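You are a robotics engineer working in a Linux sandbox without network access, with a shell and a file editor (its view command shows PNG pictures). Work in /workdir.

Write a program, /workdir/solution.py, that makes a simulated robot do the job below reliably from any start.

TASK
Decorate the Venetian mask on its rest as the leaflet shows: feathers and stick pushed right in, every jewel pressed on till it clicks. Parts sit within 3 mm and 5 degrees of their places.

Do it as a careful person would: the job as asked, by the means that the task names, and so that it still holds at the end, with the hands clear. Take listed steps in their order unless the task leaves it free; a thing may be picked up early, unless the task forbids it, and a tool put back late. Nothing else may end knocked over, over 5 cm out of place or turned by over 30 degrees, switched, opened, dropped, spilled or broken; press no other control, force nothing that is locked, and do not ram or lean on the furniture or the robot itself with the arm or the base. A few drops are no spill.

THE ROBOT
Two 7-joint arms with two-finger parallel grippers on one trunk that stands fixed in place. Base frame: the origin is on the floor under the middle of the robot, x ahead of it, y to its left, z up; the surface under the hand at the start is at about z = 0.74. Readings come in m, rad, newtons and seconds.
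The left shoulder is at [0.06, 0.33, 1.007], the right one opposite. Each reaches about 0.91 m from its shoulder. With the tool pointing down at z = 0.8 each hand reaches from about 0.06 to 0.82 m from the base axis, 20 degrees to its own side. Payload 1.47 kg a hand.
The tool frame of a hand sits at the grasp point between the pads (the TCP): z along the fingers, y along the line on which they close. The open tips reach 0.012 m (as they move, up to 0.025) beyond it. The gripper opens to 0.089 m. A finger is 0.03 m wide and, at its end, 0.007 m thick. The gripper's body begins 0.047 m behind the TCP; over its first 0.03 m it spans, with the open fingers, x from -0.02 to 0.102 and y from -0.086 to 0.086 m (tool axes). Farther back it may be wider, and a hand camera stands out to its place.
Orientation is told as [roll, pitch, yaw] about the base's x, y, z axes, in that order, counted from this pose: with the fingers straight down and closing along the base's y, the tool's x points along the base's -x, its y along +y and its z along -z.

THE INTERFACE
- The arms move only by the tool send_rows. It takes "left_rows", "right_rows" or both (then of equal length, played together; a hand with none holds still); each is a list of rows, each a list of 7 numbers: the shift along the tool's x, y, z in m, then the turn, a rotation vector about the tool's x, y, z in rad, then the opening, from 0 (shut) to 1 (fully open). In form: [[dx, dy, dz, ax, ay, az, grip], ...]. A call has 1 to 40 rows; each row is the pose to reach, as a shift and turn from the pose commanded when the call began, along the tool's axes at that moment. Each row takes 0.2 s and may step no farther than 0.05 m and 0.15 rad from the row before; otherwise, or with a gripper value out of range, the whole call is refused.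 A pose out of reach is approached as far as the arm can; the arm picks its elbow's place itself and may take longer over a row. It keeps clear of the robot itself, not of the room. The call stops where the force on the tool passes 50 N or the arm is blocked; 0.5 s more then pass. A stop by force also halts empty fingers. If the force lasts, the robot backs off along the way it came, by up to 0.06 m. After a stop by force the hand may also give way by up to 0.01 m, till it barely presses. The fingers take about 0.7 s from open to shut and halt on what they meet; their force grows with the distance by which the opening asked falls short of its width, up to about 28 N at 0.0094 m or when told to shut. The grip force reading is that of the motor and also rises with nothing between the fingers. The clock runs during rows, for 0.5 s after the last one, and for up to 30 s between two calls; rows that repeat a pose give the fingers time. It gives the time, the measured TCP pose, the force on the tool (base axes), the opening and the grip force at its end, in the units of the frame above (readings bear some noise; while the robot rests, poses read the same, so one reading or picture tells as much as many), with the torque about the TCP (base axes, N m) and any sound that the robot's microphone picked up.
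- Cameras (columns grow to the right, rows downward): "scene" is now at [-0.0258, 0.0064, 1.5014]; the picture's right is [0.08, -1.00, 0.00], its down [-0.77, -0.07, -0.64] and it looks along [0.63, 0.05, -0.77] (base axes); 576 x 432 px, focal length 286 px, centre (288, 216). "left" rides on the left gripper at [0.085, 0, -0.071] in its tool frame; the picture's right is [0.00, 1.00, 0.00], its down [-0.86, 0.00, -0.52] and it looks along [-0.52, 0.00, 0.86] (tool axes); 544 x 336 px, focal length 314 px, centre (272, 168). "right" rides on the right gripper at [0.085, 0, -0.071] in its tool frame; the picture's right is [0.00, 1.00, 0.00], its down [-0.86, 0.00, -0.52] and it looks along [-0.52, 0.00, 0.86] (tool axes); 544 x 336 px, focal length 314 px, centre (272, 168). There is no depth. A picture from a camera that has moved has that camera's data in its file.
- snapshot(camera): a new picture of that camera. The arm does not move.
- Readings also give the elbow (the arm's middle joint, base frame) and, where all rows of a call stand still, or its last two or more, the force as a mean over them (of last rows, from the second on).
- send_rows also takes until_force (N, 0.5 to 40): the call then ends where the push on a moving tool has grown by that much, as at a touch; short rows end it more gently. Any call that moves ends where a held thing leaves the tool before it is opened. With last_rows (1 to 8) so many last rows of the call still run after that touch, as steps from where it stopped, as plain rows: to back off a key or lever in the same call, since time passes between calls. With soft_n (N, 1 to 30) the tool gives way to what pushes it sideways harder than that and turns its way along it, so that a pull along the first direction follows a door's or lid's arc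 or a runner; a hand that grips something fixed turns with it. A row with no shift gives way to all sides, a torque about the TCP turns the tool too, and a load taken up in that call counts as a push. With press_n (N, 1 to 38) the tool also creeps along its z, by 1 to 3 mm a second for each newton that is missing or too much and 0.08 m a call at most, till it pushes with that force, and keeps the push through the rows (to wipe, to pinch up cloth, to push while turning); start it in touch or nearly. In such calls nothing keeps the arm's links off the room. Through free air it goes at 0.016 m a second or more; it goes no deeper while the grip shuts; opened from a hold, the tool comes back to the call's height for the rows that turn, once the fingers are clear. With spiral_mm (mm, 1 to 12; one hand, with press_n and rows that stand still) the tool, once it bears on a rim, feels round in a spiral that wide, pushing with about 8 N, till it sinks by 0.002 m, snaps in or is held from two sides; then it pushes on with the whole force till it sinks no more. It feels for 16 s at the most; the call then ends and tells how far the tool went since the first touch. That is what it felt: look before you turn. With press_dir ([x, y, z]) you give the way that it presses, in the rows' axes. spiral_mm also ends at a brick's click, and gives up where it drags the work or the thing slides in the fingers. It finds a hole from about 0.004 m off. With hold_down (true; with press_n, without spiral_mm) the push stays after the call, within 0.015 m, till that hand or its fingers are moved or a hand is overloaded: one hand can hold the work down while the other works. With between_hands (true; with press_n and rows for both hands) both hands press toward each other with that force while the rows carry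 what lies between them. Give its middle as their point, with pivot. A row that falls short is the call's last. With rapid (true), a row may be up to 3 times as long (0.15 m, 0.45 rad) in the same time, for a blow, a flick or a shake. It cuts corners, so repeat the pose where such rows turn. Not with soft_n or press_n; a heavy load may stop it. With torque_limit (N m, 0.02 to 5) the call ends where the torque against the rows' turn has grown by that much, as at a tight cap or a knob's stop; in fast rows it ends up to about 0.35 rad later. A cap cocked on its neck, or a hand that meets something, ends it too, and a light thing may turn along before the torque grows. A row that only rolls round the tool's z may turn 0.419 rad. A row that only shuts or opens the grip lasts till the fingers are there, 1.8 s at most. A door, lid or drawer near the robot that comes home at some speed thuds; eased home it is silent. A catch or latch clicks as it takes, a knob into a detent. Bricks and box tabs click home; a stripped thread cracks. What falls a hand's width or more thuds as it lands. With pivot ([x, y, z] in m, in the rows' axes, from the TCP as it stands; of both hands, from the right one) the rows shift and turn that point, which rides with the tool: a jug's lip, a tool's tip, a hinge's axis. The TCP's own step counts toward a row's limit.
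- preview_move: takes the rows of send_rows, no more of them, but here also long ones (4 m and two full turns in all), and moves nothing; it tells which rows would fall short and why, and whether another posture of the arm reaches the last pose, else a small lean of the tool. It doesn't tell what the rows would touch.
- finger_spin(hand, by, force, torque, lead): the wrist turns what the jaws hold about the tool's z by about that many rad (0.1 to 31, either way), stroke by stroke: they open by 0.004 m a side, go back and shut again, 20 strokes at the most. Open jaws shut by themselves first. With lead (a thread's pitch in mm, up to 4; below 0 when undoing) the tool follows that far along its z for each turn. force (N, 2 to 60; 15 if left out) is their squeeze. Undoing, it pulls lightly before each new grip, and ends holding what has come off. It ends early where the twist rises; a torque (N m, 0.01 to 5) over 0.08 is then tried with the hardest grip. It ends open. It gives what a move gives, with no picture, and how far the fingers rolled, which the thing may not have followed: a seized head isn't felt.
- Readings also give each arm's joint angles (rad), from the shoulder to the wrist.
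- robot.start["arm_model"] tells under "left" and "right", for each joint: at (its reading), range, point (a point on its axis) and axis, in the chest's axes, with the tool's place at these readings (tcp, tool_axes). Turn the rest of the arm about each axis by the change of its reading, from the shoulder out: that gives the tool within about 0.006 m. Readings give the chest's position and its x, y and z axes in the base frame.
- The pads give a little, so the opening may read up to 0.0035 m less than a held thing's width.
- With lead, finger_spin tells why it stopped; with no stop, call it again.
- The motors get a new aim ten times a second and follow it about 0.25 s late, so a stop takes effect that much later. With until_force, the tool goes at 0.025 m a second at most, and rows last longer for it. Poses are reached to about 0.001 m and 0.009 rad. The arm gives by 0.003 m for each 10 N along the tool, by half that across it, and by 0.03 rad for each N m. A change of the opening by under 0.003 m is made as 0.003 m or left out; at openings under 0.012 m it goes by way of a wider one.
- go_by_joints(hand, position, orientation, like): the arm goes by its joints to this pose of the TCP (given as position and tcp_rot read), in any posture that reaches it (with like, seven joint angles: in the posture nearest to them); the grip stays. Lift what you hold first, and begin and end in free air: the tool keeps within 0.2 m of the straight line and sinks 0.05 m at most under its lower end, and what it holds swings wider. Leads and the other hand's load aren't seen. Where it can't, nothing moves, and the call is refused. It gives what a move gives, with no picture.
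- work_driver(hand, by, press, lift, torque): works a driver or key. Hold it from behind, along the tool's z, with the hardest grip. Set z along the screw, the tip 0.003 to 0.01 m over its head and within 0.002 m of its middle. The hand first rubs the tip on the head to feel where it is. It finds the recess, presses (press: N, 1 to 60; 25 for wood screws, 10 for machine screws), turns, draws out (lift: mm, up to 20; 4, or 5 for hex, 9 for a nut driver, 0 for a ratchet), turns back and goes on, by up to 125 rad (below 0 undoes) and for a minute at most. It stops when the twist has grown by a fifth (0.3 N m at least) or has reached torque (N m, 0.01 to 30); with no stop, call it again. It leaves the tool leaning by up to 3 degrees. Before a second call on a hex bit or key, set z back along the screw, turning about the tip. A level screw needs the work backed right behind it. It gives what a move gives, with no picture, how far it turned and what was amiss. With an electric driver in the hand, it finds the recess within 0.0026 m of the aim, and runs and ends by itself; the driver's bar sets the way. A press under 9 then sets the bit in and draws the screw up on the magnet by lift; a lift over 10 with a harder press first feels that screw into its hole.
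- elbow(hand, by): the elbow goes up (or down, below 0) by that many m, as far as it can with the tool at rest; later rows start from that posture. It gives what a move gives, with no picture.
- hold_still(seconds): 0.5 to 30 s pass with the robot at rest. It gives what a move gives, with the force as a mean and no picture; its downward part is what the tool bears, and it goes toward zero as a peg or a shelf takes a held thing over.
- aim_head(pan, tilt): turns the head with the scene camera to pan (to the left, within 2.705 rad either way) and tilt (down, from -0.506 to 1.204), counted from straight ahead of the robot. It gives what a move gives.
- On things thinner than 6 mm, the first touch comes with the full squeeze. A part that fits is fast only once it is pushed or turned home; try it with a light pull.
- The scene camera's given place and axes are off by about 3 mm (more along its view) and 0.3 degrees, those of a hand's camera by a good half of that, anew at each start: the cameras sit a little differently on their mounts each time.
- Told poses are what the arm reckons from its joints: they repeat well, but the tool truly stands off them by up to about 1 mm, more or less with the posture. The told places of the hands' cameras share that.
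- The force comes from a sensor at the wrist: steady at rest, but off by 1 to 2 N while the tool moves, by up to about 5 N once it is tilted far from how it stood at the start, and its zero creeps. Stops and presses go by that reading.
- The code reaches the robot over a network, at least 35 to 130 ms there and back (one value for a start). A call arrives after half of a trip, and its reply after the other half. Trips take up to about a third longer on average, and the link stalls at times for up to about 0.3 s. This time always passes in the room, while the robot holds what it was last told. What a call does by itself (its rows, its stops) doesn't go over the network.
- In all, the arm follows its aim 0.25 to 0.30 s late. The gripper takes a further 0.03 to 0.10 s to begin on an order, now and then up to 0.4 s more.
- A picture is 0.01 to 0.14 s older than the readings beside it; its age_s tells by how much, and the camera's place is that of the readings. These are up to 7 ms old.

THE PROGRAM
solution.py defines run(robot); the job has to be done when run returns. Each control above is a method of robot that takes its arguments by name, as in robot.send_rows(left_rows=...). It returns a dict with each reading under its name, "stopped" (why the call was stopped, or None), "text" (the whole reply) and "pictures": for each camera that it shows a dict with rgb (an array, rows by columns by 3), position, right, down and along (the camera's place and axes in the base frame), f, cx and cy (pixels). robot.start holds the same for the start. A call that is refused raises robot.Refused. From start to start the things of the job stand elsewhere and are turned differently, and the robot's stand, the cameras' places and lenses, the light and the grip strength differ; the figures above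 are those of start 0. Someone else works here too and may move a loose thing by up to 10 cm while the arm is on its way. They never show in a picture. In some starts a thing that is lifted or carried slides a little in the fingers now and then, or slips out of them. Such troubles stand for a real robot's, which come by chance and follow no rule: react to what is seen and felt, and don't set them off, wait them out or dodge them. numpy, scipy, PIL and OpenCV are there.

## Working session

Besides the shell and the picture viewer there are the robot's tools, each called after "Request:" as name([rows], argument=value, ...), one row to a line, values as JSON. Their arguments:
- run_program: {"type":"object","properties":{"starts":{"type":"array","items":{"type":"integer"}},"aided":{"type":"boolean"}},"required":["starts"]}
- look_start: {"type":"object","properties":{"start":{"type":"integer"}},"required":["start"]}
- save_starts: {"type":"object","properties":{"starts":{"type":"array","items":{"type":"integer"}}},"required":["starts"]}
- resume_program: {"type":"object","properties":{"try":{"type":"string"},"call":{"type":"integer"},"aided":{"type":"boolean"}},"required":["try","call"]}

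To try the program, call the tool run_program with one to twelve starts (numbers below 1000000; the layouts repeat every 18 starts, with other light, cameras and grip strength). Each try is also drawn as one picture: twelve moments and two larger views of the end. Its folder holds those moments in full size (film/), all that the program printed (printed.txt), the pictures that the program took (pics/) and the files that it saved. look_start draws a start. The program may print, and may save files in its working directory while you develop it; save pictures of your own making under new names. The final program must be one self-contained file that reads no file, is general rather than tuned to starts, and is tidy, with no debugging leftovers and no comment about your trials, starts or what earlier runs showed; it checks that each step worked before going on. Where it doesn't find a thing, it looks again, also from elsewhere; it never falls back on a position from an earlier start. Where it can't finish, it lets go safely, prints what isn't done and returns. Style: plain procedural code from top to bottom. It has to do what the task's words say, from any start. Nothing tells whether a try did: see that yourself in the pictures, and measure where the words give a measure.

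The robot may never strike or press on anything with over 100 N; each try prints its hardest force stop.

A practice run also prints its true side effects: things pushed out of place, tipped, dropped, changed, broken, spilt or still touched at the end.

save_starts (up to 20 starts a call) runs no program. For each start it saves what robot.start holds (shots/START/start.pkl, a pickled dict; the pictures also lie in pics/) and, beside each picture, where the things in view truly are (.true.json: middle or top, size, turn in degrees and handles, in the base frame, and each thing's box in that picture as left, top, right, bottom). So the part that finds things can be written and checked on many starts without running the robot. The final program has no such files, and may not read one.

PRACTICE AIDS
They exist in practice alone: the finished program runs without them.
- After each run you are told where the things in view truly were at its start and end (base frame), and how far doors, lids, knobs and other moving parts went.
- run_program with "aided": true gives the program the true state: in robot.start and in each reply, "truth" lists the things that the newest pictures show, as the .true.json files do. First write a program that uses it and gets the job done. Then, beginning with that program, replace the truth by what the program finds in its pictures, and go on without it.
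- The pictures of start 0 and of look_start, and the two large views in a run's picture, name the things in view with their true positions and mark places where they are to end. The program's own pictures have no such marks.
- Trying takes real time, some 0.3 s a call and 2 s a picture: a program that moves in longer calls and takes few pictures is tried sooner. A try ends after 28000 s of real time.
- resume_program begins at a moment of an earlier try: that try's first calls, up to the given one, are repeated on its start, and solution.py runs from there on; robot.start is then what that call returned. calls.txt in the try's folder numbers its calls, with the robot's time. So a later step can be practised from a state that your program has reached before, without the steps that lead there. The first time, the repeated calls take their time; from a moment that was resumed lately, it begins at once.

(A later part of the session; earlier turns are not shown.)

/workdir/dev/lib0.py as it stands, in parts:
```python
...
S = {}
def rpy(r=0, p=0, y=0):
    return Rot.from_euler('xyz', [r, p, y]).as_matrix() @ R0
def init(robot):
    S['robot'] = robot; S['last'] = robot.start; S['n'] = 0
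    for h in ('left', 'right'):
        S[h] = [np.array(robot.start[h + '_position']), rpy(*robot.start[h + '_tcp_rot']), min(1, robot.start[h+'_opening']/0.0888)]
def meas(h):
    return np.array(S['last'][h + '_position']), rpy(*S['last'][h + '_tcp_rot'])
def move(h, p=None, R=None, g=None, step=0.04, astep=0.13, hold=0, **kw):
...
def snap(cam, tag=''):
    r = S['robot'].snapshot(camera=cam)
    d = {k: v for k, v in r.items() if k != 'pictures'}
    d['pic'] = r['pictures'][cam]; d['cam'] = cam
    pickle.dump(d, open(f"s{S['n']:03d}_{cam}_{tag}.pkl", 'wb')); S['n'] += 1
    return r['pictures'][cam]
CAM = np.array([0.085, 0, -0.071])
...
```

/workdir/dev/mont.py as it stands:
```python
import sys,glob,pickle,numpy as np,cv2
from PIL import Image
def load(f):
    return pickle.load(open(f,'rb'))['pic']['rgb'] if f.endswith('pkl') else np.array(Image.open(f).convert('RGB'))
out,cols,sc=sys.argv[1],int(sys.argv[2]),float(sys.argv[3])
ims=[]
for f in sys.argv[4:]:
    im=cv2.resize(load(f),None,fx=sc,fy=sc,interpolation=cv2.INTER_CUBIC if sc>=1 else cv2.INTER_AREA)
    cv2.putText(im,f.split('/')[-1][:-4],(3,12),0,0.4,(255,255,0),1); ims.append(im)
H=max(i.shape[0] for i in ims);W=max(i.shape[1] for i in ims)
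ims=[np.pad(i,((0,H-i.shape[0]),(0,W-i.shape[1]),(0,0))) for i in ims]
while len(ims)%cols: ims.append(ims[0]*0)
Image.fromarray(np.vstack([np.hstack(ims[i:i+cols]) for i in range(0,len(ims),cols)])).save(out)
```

View /workdir/pics/a.png

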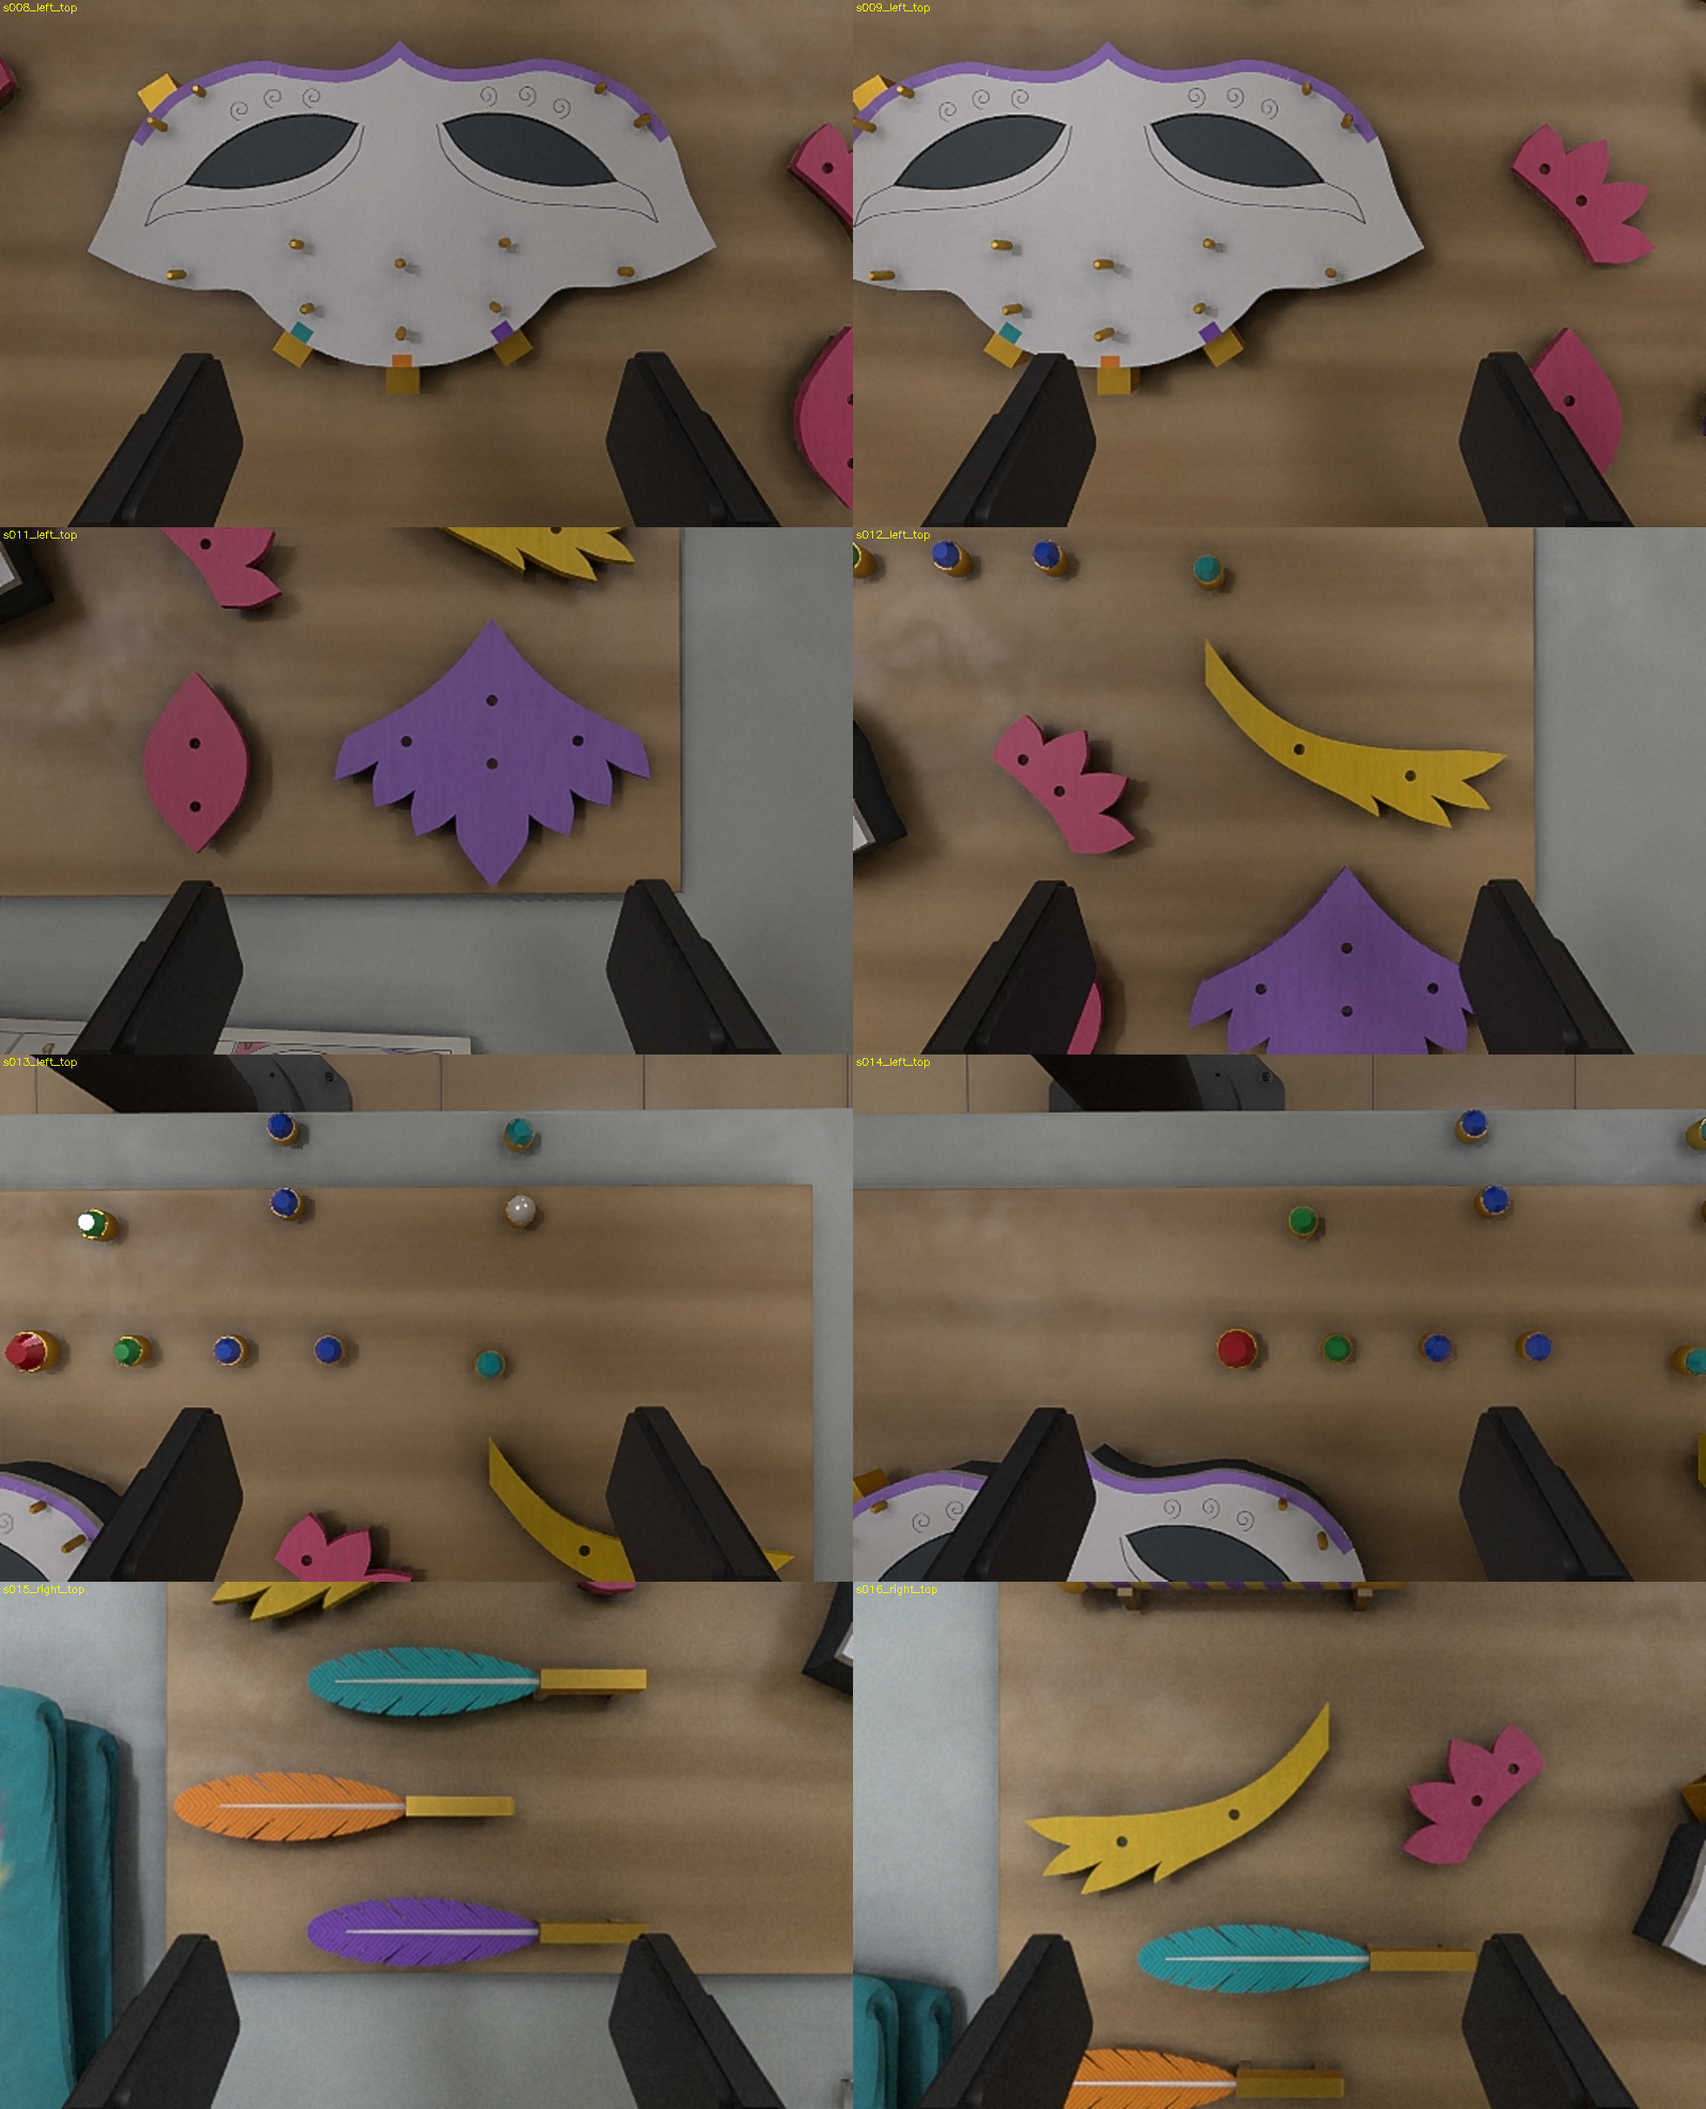

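View /workdir/pics/b.png

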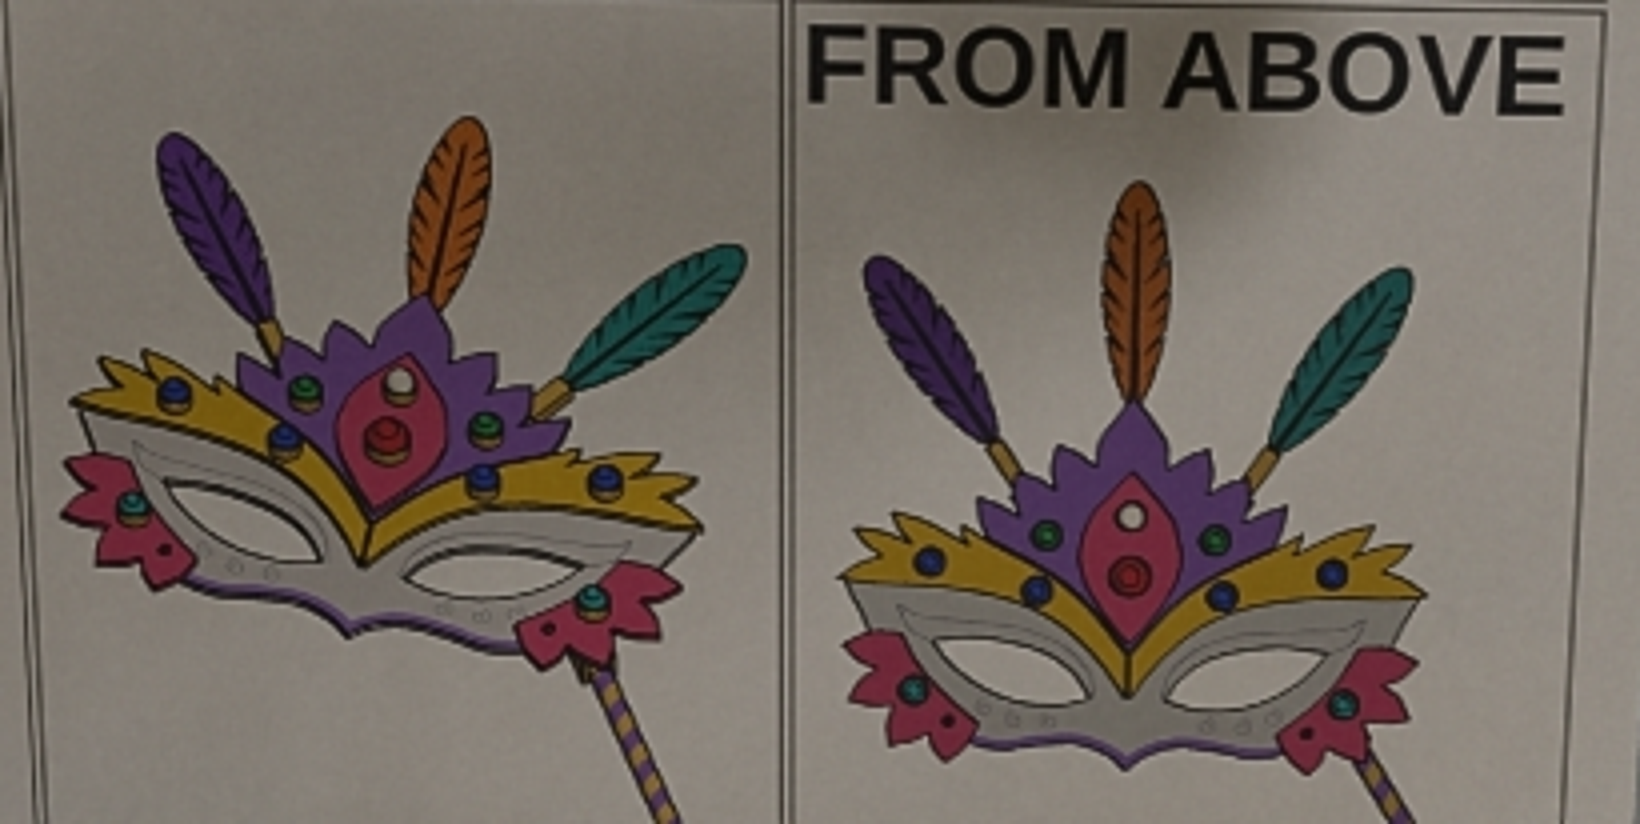

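```bash
cd /workdir/dev; cat >> lib0.py <<'EOF'
def look(h, tgt, dist, yaw, elev, tag='', up=0.15):
    """camera looks at tgt from elevation elev (deg), heading yaw; target sits 'up' rad above the picture's centre"""
    e = np.radians(elev); y = np.radians(yaw)
    d = np.array([np.cos(e) * np.cos(y), np.cos(e) * np.sin(y), -np.sin(e)])
    R = rpy(0, e - 1.028 - up, y)
    p = np.array(tgt) - d * dist - R @ CAM
    move(h, p, R, hold=2)
    pm, Rm = meas(h)
    print(tag, yaw, elev, 'tcp', p.round(3), 'err', (pm - p).round(4), np.round(Rot.from_matrix(R.T @ Rm).magnitude(), 3), S['last'][h + '_joint angles'])
    if np.linalg.norm(pm - p) > 0.003 or Rot.from_matrix(R.T @ Rm).magnitude() > 0.02: S[h][:2] = pm, Rm
    return snap(h, tag)
EOF
cat > t2.py <<'EOF'
def run(robot):
    init(robot)
    M = np.array([0.477, 0.13, 0.775])
    move('right', [0.35, -0.35, 1.0], rpy(0,0,-1))
    for yaw, off in [(0,[-0.02,0,0]), (45,[-0.05,-0.09,0]), (90,[0.04,0,0]), (135,[0.06,0,0]), (180,[0.07,0,0]), (225,[0.06,0.04,0]), (270,[-0.03,0.1,0])]:
        look('left', M + off, 0.19, yaw, 33, 'obl')
    for yaw in (270, 225, 180, 135, 90, 45, 0):
        look('left', M, 0.23, yaw, 68, 'cal')
    look('left', [0.563, 0.40, 0.76], 0.2, 0, 30, 'crown')
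    look('left', [0.444, 0.40, 0.76], 0.2, 20, 30, 'brow')
    look('left', [0.363, 0.237, 0.76], 0.16, 45, 40, 'jew')
    move('left', [0.35, 0.45, 1.0], rpy(0,0,1))
    look('right', [0.498, -0.12, 0.76], 0.2, 0, 30, 'fea')
    look('right', [0.333, -0.18, 0.76], 0.2, -90, 35, 'stick')
    look('right', [0.333, -0.18, 0.76], 0.2, -180, 35, 'stick')
    move('right', [0.35, -0.1, 0.95], rpy(0,0,-3.1))
    for yaw in (-180, -135, -90, -45, 0):
        look('right', M, 0.23, yaw, 68, 'cal')
    look('right', M + [-0.05,-0.1,-0.005], 0.16, 25, 33, 'sock')
EOF
cat lib0.py t2.py > ../solution.py
```

```text
(no output)
```

Request:
run_program(starts=[0], aided=true)

```text
start 0: the program ran to its end; ended at 77 s after 55 calls; force stops 0; side effects: none; picture: runs/004_start0/film.png
truly, at the start (base frame, m): lilac crown middle [0.563, 0.46, 0.761], turned -90.0 degrees; pink petal middle [0.566, 0.328, 0.761], turned -90.0 degrees; left yellow brow middle [0.444, 0.465, 0.761], turned -90.0 degrees; left pink frill middle [0.466, 0.335, 0.761], turned -90.0 degrees; right yellow brow middle [0.428, -0.205, 0.761], turned -90.0 degrees; right pink frill middle [0.426, -0.075, 0.761], turned -90.0 degrees; purple feather middle [0.606, -0.148, 0.765], turned -180.0 degrees; orange feather middle [0.552, -0.205, 0.765], turned -180.0 degrees; teal feather middle [0.498, -0.148, 0.765], turned -180.0 degrees; gold stick middle [0.333, -0.181, 0.765], turned -180.0 degrees; red jewel middle [0.363, 0.192, 0.758], turned -90.0 degrees; card mask middle [0.477, 0.13, 0.774], turned -90.0 degrees; mask work board middle [0.458, 0.13, 0.758], turned -90.0 degrees; mask leaflet middle [0.784, 0.237, 0.873], turned -93.0 degrees
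truly, at the end (base frame, m): lilac crown middle [0.563, 0.46, 0.761], turned -90.0 degrees; pink petal middle [0.566, 0.328, 0.761], turned -90.0 degrees; left yellow brow middle [0.444, 0.465, 0.761], turned -90.0 degrees; left pink frill middle [0.466, 0.335, 0.761], turned -90.0 degrees; right pink frill middle [0.426, -0.075, 0.761], turned -90.0 degrees; purple feather middle [0.606, -0.148, 0.765], turned -180.0 degrees; teal feather middle [0.498, -0.148, 0.765], turned -180.0 degrees; gold stick middle [0.333, -0.181, 0.765], turned -180.0 degrees; red jewel middle [0.363, 0.192, 0.758], turned -90.0 degrees; white pearl stud middle [0.301, 0.413, 0.758], turned 91.0 degrees; green jewel middle [0.363, 0.237, 0.757], turned -90.0 degrees; green jewel middle [0.306, 0.222, 0.757], turned -80.0 degrees; blue jewel middle [0.363, 0.282, 0.757], turned -90.0 degrees; blue jewel middle [0.297, 0.308, 0.757], turned -141.0 degrees; blue jewel middle [0.363, 0.327, 0.757], turned -90.0 degrees; blue jewel middle [0.259, 0.303, 0.746], turned -120.0 degrees
005 [0.349, 0.653, -0.412, 1.487, 0.639, 1.564, 0.562]
obl 270 33 tcp [0.447 0.279 0.868] err [-0.0001  0.0008  0.0006] 0.007 [0.475, -0.03, -0.632, 2.435, 0.721, 0.981, 0.925]
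cal 270 68 tcp [0.477 0.132 0.917] err [-0.0003  0.0008  0.0016] 0.006 [0.679, 0.031, -0.237, 2.15, 0.005, 0.965, 2.007]
cal 225 68 tcp [0.478 0.131 0.917] err [0.0003 0.0004 0.0009] 0.006 [0.651, 0.037, -0.208, 2.147, 0.0, 0.962, 1.232]
cal 180 68 tcp [0.479 0.13  0.917] err [0.0002 0.0008 0.0004] 0.003 [0.623, 0.033, -0.178, 2.154, 0.002, 0.949, 0.445]
cal 135 68 tcp [0.478 0.129 0.917] err [-0.0005  0.0013  0.001 ] 0.002 [0.593, 0.03, -0.152, 2.157, 0.012, 0.948, -0.351]
cal 90 68 tcp [0.477 0.128 0.917] err [-0.0001  0.0006  0.0011] 0.003 [0.569, 0.033, -0.124, 2.152, 0.014, 0.955, -1.134]
cal 45 68 tcp [0.476 0.129 0.917] err [0.0002 0.0007 0.0009] 0.005 [0.541, 0.031, -0.098, 2.154, 0.019, 0.958, -1.927]
cal 0 68 tcp [0.475 0.13  0.917] err [0.0004 0.0003 0.0009] 0.004 [0.517, 0.033, -0.072, 2.15, 0.01, 0.967, -2.705]
crown 0 30 tcp [0.5   0.4   0.855] err [0.0004 0.0009 0.0006] 0.007 [1.222, -0.106, -1.546, 2.789, -0.417, -0.283, -3.068]
brow 20 30 tcp [0.385 0.379 0.855] err [0.0002 0.0007 0.0003] 0.004 [-0.745, -0.541, 0.442, 3.138, -0.857, -0.243, -2.176]
jew 45 40 tcp [0.353 0.227 0.839] err [-0.0004  0.0005  0.0012] 0.007 [0.002, -0.443, 0.611, 2.889, -0.414, 0.56, -1.436]
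fea 0 30 tcp [ 0.435 -0.12   0.855] err [-0.0004 -0.0002  0.0003] 0.007 [-0.677, -0.286, 1.161, 2.663, -1.267, 0.07, -1.342]
stick -90 35 tcp [ 0.333 -0.126  0.86 ] err [-0.0003 -0.0003 -0.0001] 0.003 [-0.361, 0.23, 1.269, 2.283, -0.55, 1.34, -0.335]
stick -180 35 tcp [ 0.387 -0.18   0.86 ] err [ 0.     -0.0002  0.0001] 0.003 [-0.511, 0.323, 0.885, 2.101, -0.031, 1.361, 0.433]
cal -180 68 tcp [0.479 0.13  0.917] err [ 0.     -0.0008 -0.0006] 0.004 [-1.656, -0.778, 2.173, 1.4, 0.641, 1.286, 0.483]
cal -135 68 tcp [0.478 0.131 0.917] err [ 0.0005 -0.0006 -0.0002] 0.004 [-1.73, -0.717, 2.304, 1.401, 0.541, 1.248, -0.255]
cal -90 68 tcp [0.477 0.132 0.917] err [ 0.0001  0.0003 -0.0001] 0.002 [-1.808, -0.668, 2.436, 1.407, 0.449, 1.222, -0.988]
cal -45 68 tcp [0.476 0.131 0.917] err [ 0.0006 -0.0003  0.0001] 0.002 [-1.897, -0.628, 2.571, 1.408, 0.356, 1.206, -1.723]
cal 0 68 tcp [0.475 0.13  0.917] err [ 0.0005 -0.0001  0.0002] 0.004 [-1.95, -0.611, 2.646, 1.408, 0.302, 1.201, -2.477]
sock 25 33 tcp [0.405 0.02  0.847] err [-0.0005  0.0002  0.    ] 0.003 [-1.203, -0.258, 1.911, 2.51, -0.97, -0.052, -1.806]
```

```bash
cd /workdir; R=runs/004_start0; python3 dev/mont.py pics/a.png 2 1.6 $R/s00[0-5]*.pkl; python3 dev/mont.py pics/b.png 2 1.6 $R/s01[4678]*.pkl $R/s015* $R/*sock.pkl
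```

```text
(no output)
```

View /workdir/pics/a.png

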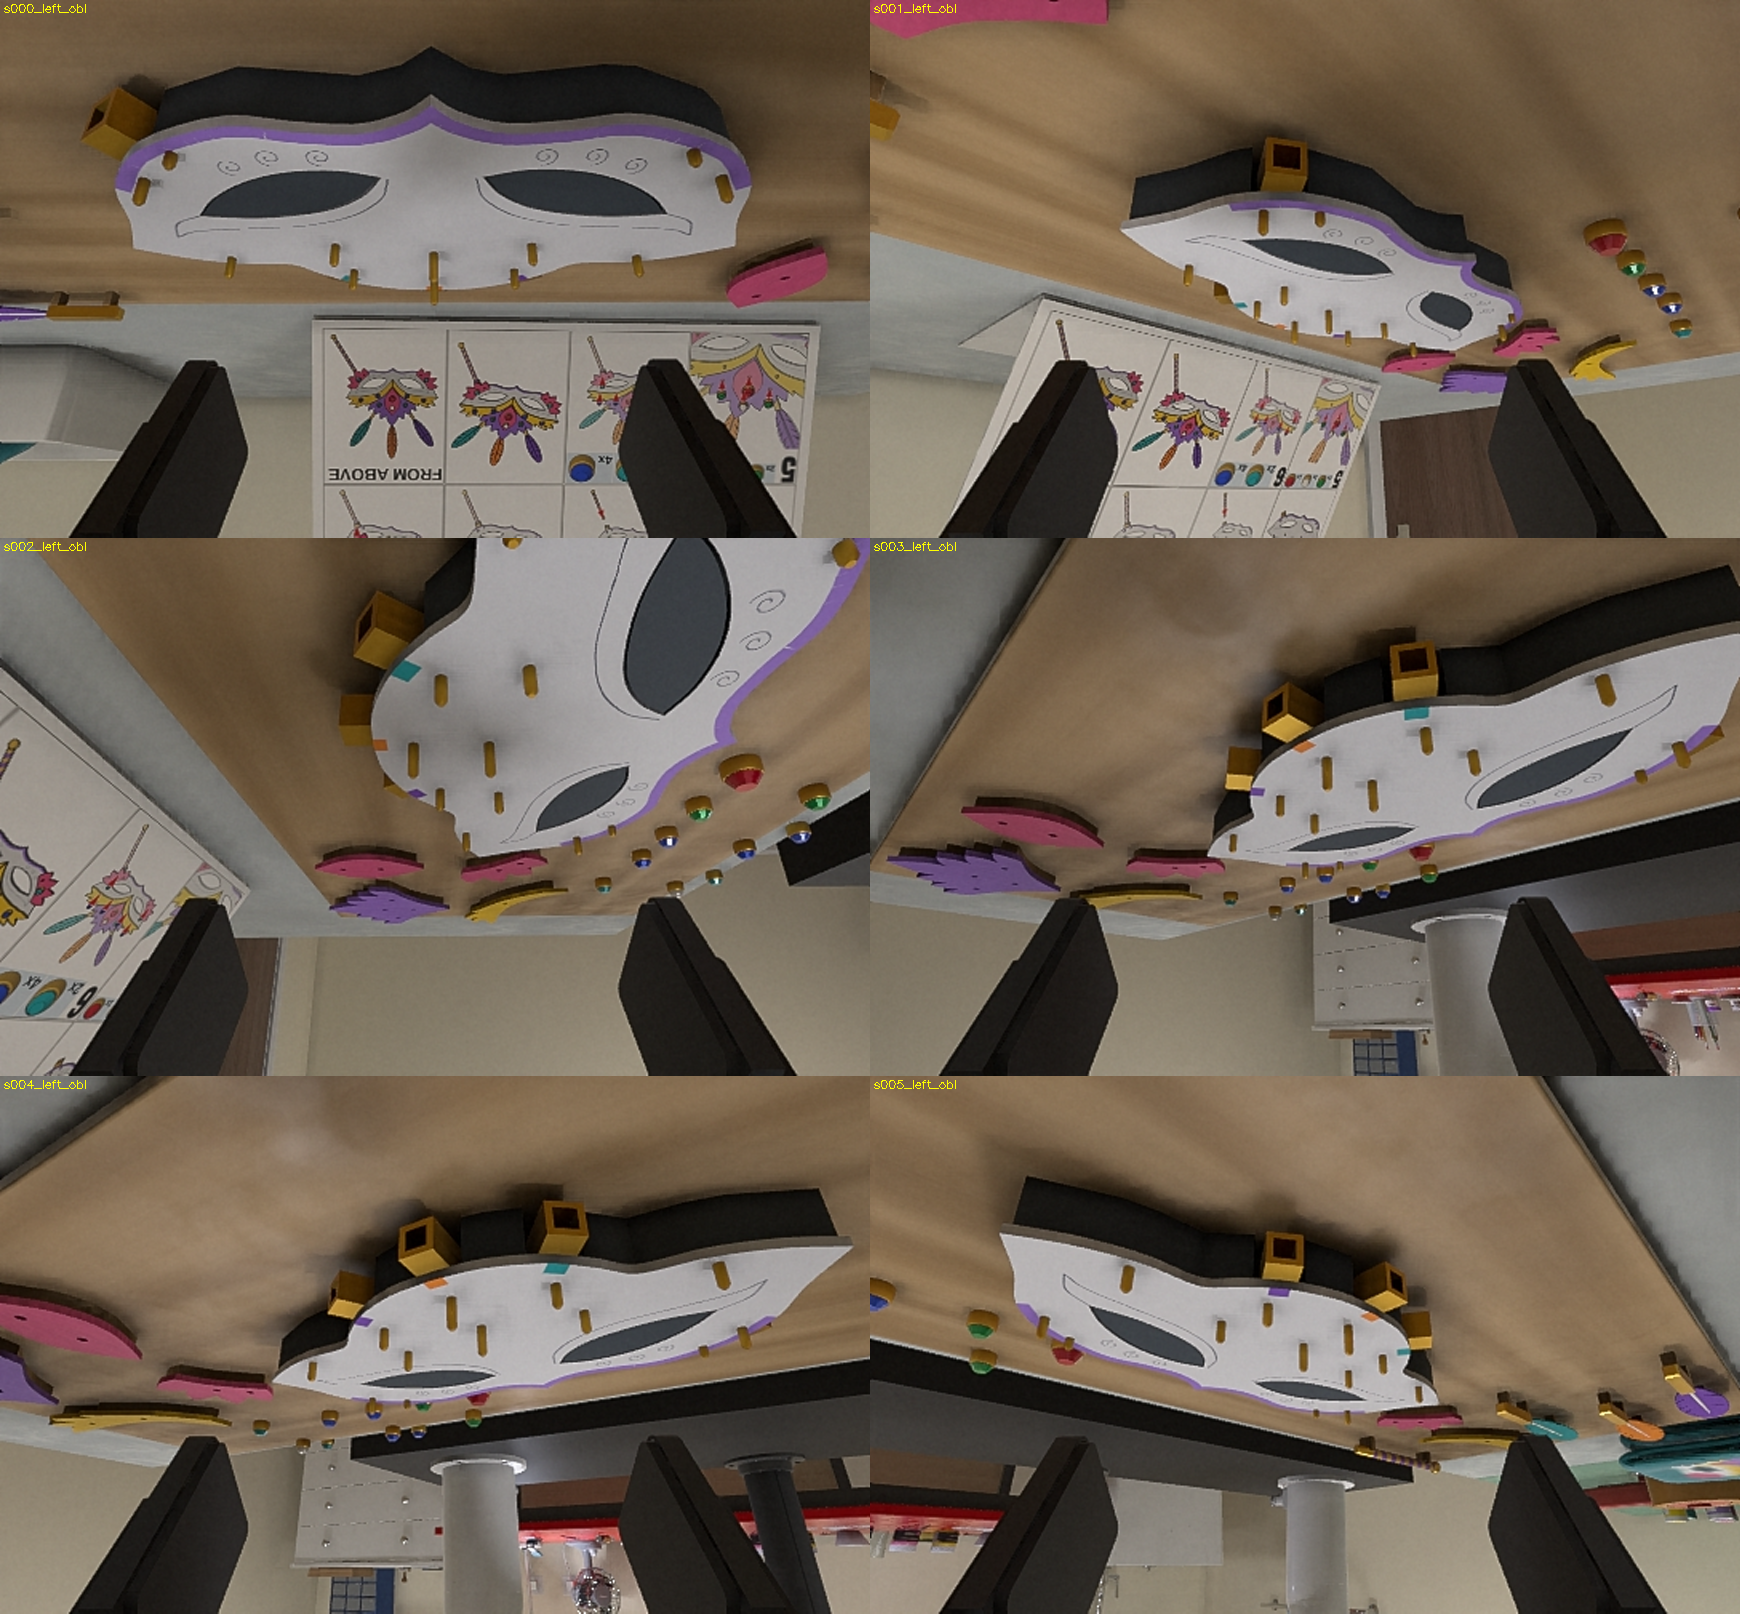

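View /workdir/pics/b.png

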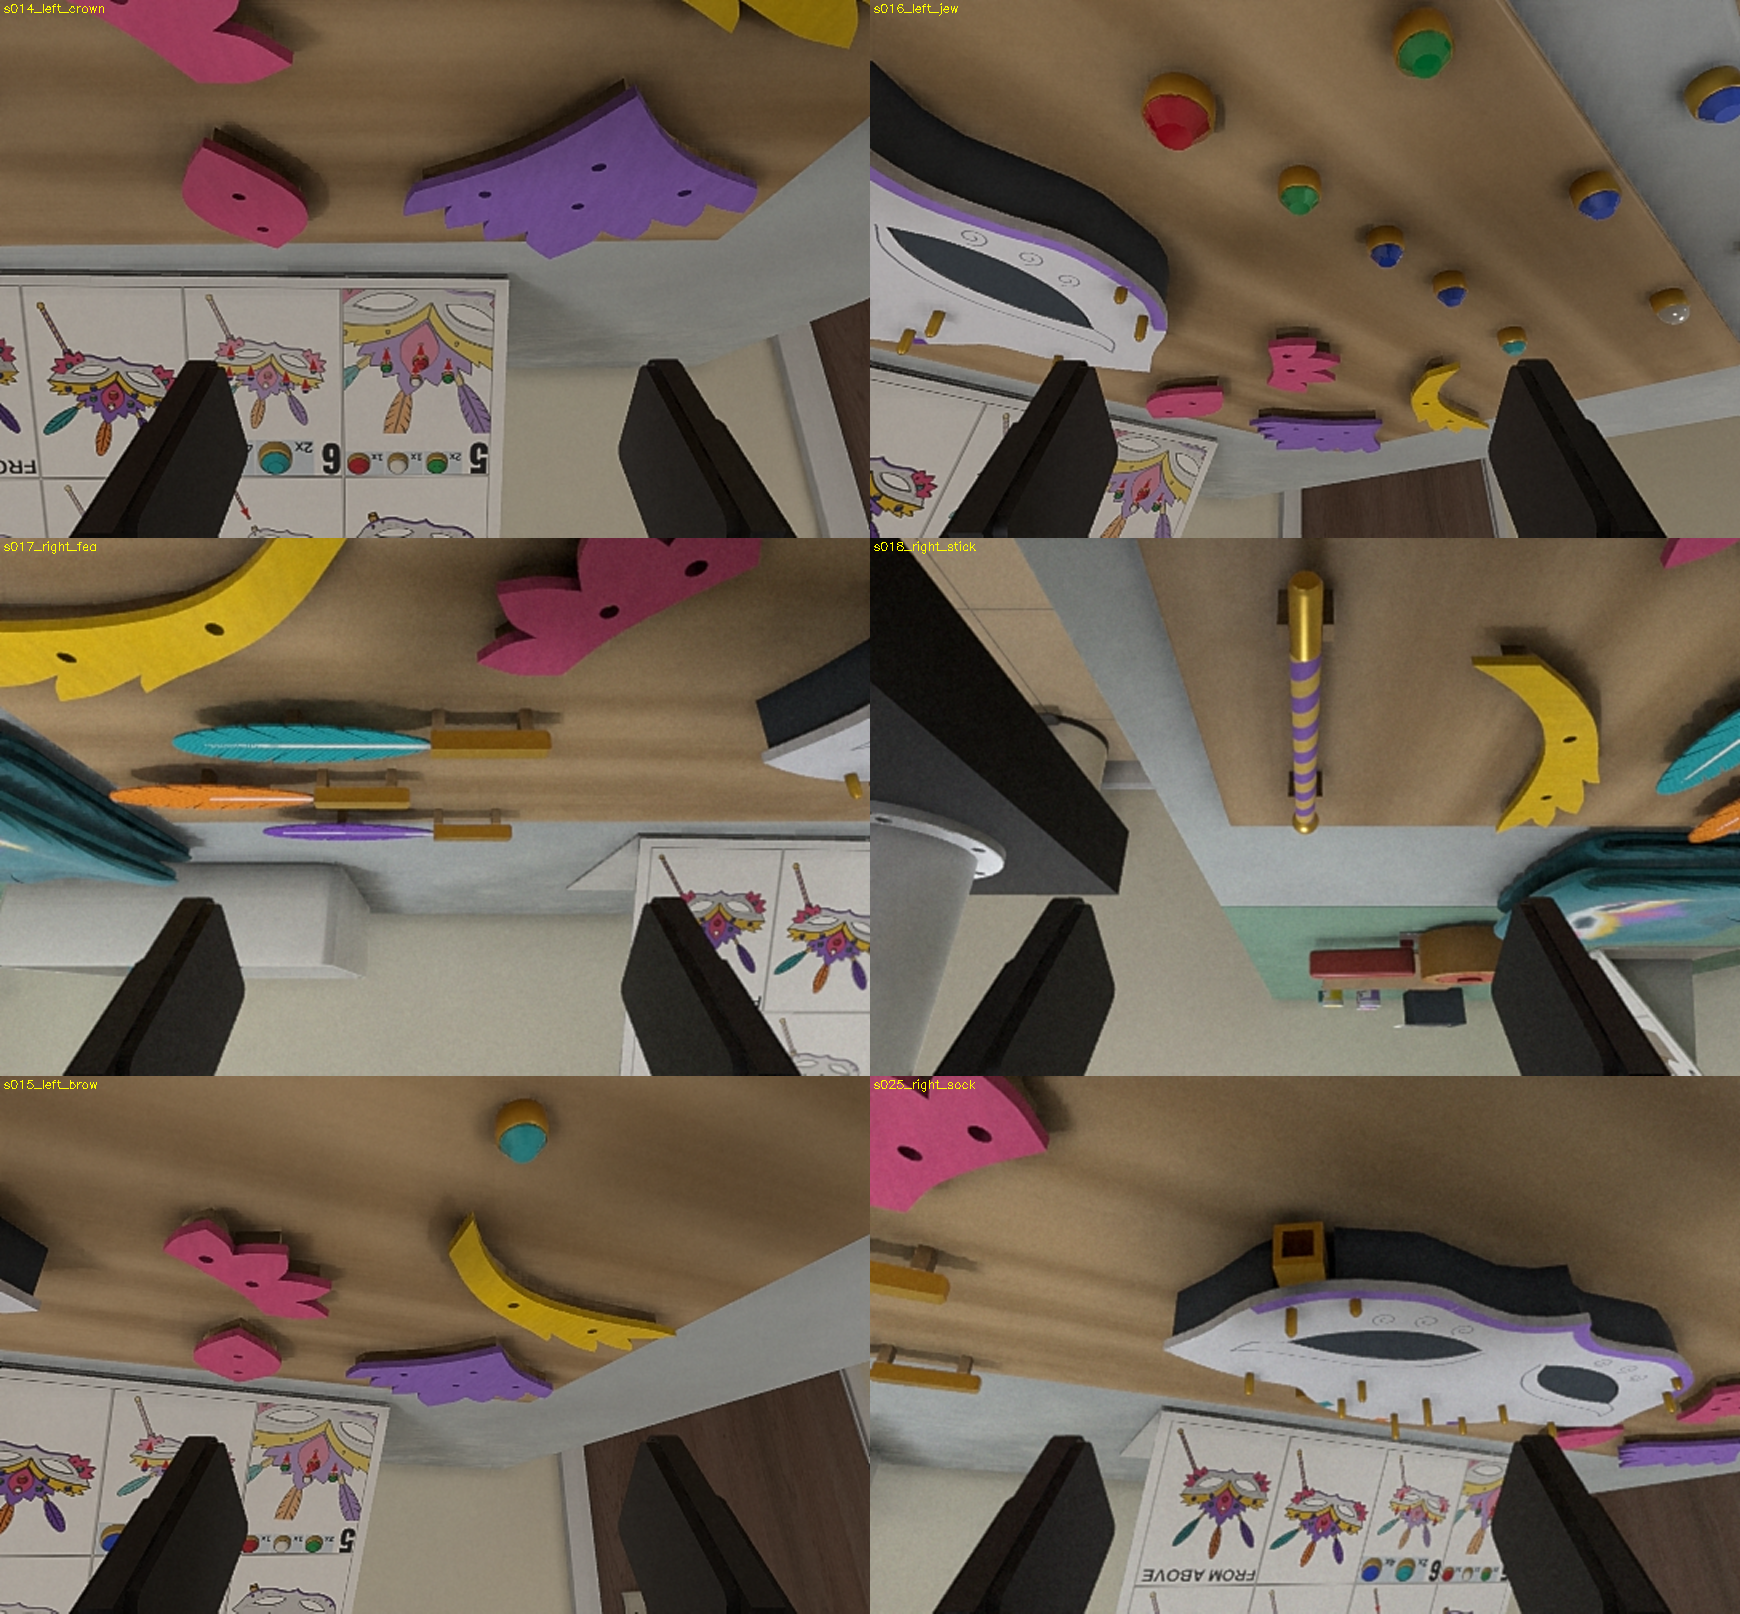

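```bash
cd /workdir/dev; cat > v0.py <<'EOF'
import numpy as np, cv2, pickle, glob
from PIL import Image
from scipy.spatial.transform import Rotation as Rot
from scipy.optimize import least_squares
from scipy import ndimage as ndi
R0 = np.diag([-1.0, 1.0, -1.0])
def rpy(r=0, p=0, y=0): return Rot.from_euler('xyz', [r, p, y]).as_matrix() @ R0
def mk(p, d=None, cam=None):
    R = np.array([p['right'], p['down'], p['along']]).T
    u, _, vt = np.linalg.svd(R)
    v = dict(rgb=p['rgb'], R=u @ vt, p=np.array(p['position']), f=p['f'], c=np.array([p['cx'], p['cy']]) - 0.5, d=d, cam=cam)
    if cam in ('left', 'right'):
        v['tp'] = np.array(d[cam + '_position']); v['tR'] = rpy(*d[cam + '_tcp_rot'])
    return v
def load(f):
    d = pickle.load(open(f, 'rb')); v = mk(d['pic'], d, d['cam']); v['name'] = f.split('/')[-1]; return v
def proj(v, P):
    q = (np.asarray(P) - v['p']) @ v['R']
    return q[..., :2] / q[..., 2:] * v['f'] + v['c']
def back(v, uv, z):
    uv = np.asarray(uv, float)
    d = np.concatenate([(uv - v['c']) / v['f'], np.ones(uv.shape[:-1] + (1,))], -1) @ v['R'].T
    return v['p'] + d * ((z - v['p'][2]) / d[..., 2:])
def ortho(v, c, hx, hy, res):
    # rows: x descending, cols: y descending (as the robot sees it)
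    X, Y = np.meshgrid(c[0] - np.arange(-round(hx/res), round(hx/res) + 1) * res, c[1] - np.arange(-round(hy/res), round(hy/res) + 1) * res, indexing='ij')
    uv = proj(v, np.stack([X, Y, X * 0 + c[2]], -1)).astype(np.float32)
    return cv2.remap(v['rgb'], uv[..., 0], uv[..., 1], cv2.INTER_CUBIC)
def save(a, n='a'): Image.fromarray(np.clip(a,0,255).astype(np.uint8)).save(f'/workdir/pics/{n}.png')
EOF
cat > a1.py <<'EOF'
from v0 import *
np.set_printoptions(precision=4,suppress=True,linewidth=160)
for f in sorted(glob.glob('../runs/004*/*.pkl'))[::3]:
    v=load(f); print(v['name'], v['tR'].T@(v['p']-v['tp']), Rot.from_matrix(v['tR'].T@v['R']).as_euler('xyz'), v['f'])
ims=[]
for s in range(18):
    d=pickle.load(open(f'../shots/{s}/start.pkl','rb'))
    for c in ('left','right'):
        v=mk(d['pictures'][c],d,c)
        if s<8: print(s,c, v['tR'].T@(v['p']-v['tp']), Rot.from_matrix(v['tR'].T@v['R']).as_euler('xyz'), v['f'],v['c'],v['rgb'].shape,d[c+'_opening'])
        if c=='left': ims.append(v['rgb'][186:])
save(np.vstack([np.hstack(ims[i*3:i*3+3]) for i in range(6)]))
EOF
python3 a1.py
```

```text
Traceback (most recent call last):
  File "/workdir/dev/a1.py", line 4, in <module>
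    v=load(f); print(v['name'], v['tR'].T@(v['p']-v['tp']), Rot.from_matrix(v['tR'].T@v['R']).as_euler('xyz'), v['f'])
  File "/workdir/dev/v0.py", line 16, in load
    d = pickle.load(open(f, 'rb')); v = mk(d['pic'], d, d['cam']); v['name'] = f.split('/')[-1]; return v
                                        ~~^^^^^^^^^^^^^^^^^^^^^^^
  File "/workdir/dev/v0.py", line 13, in mk
    v['tp'] = np.array(d[cam + '_position']); v['tR'] = rpy(*d[cam + '_tcp_rot'])
                       ~^^^^^^^^^^^^^^^^^^^
KeyError: 'left_position'
```

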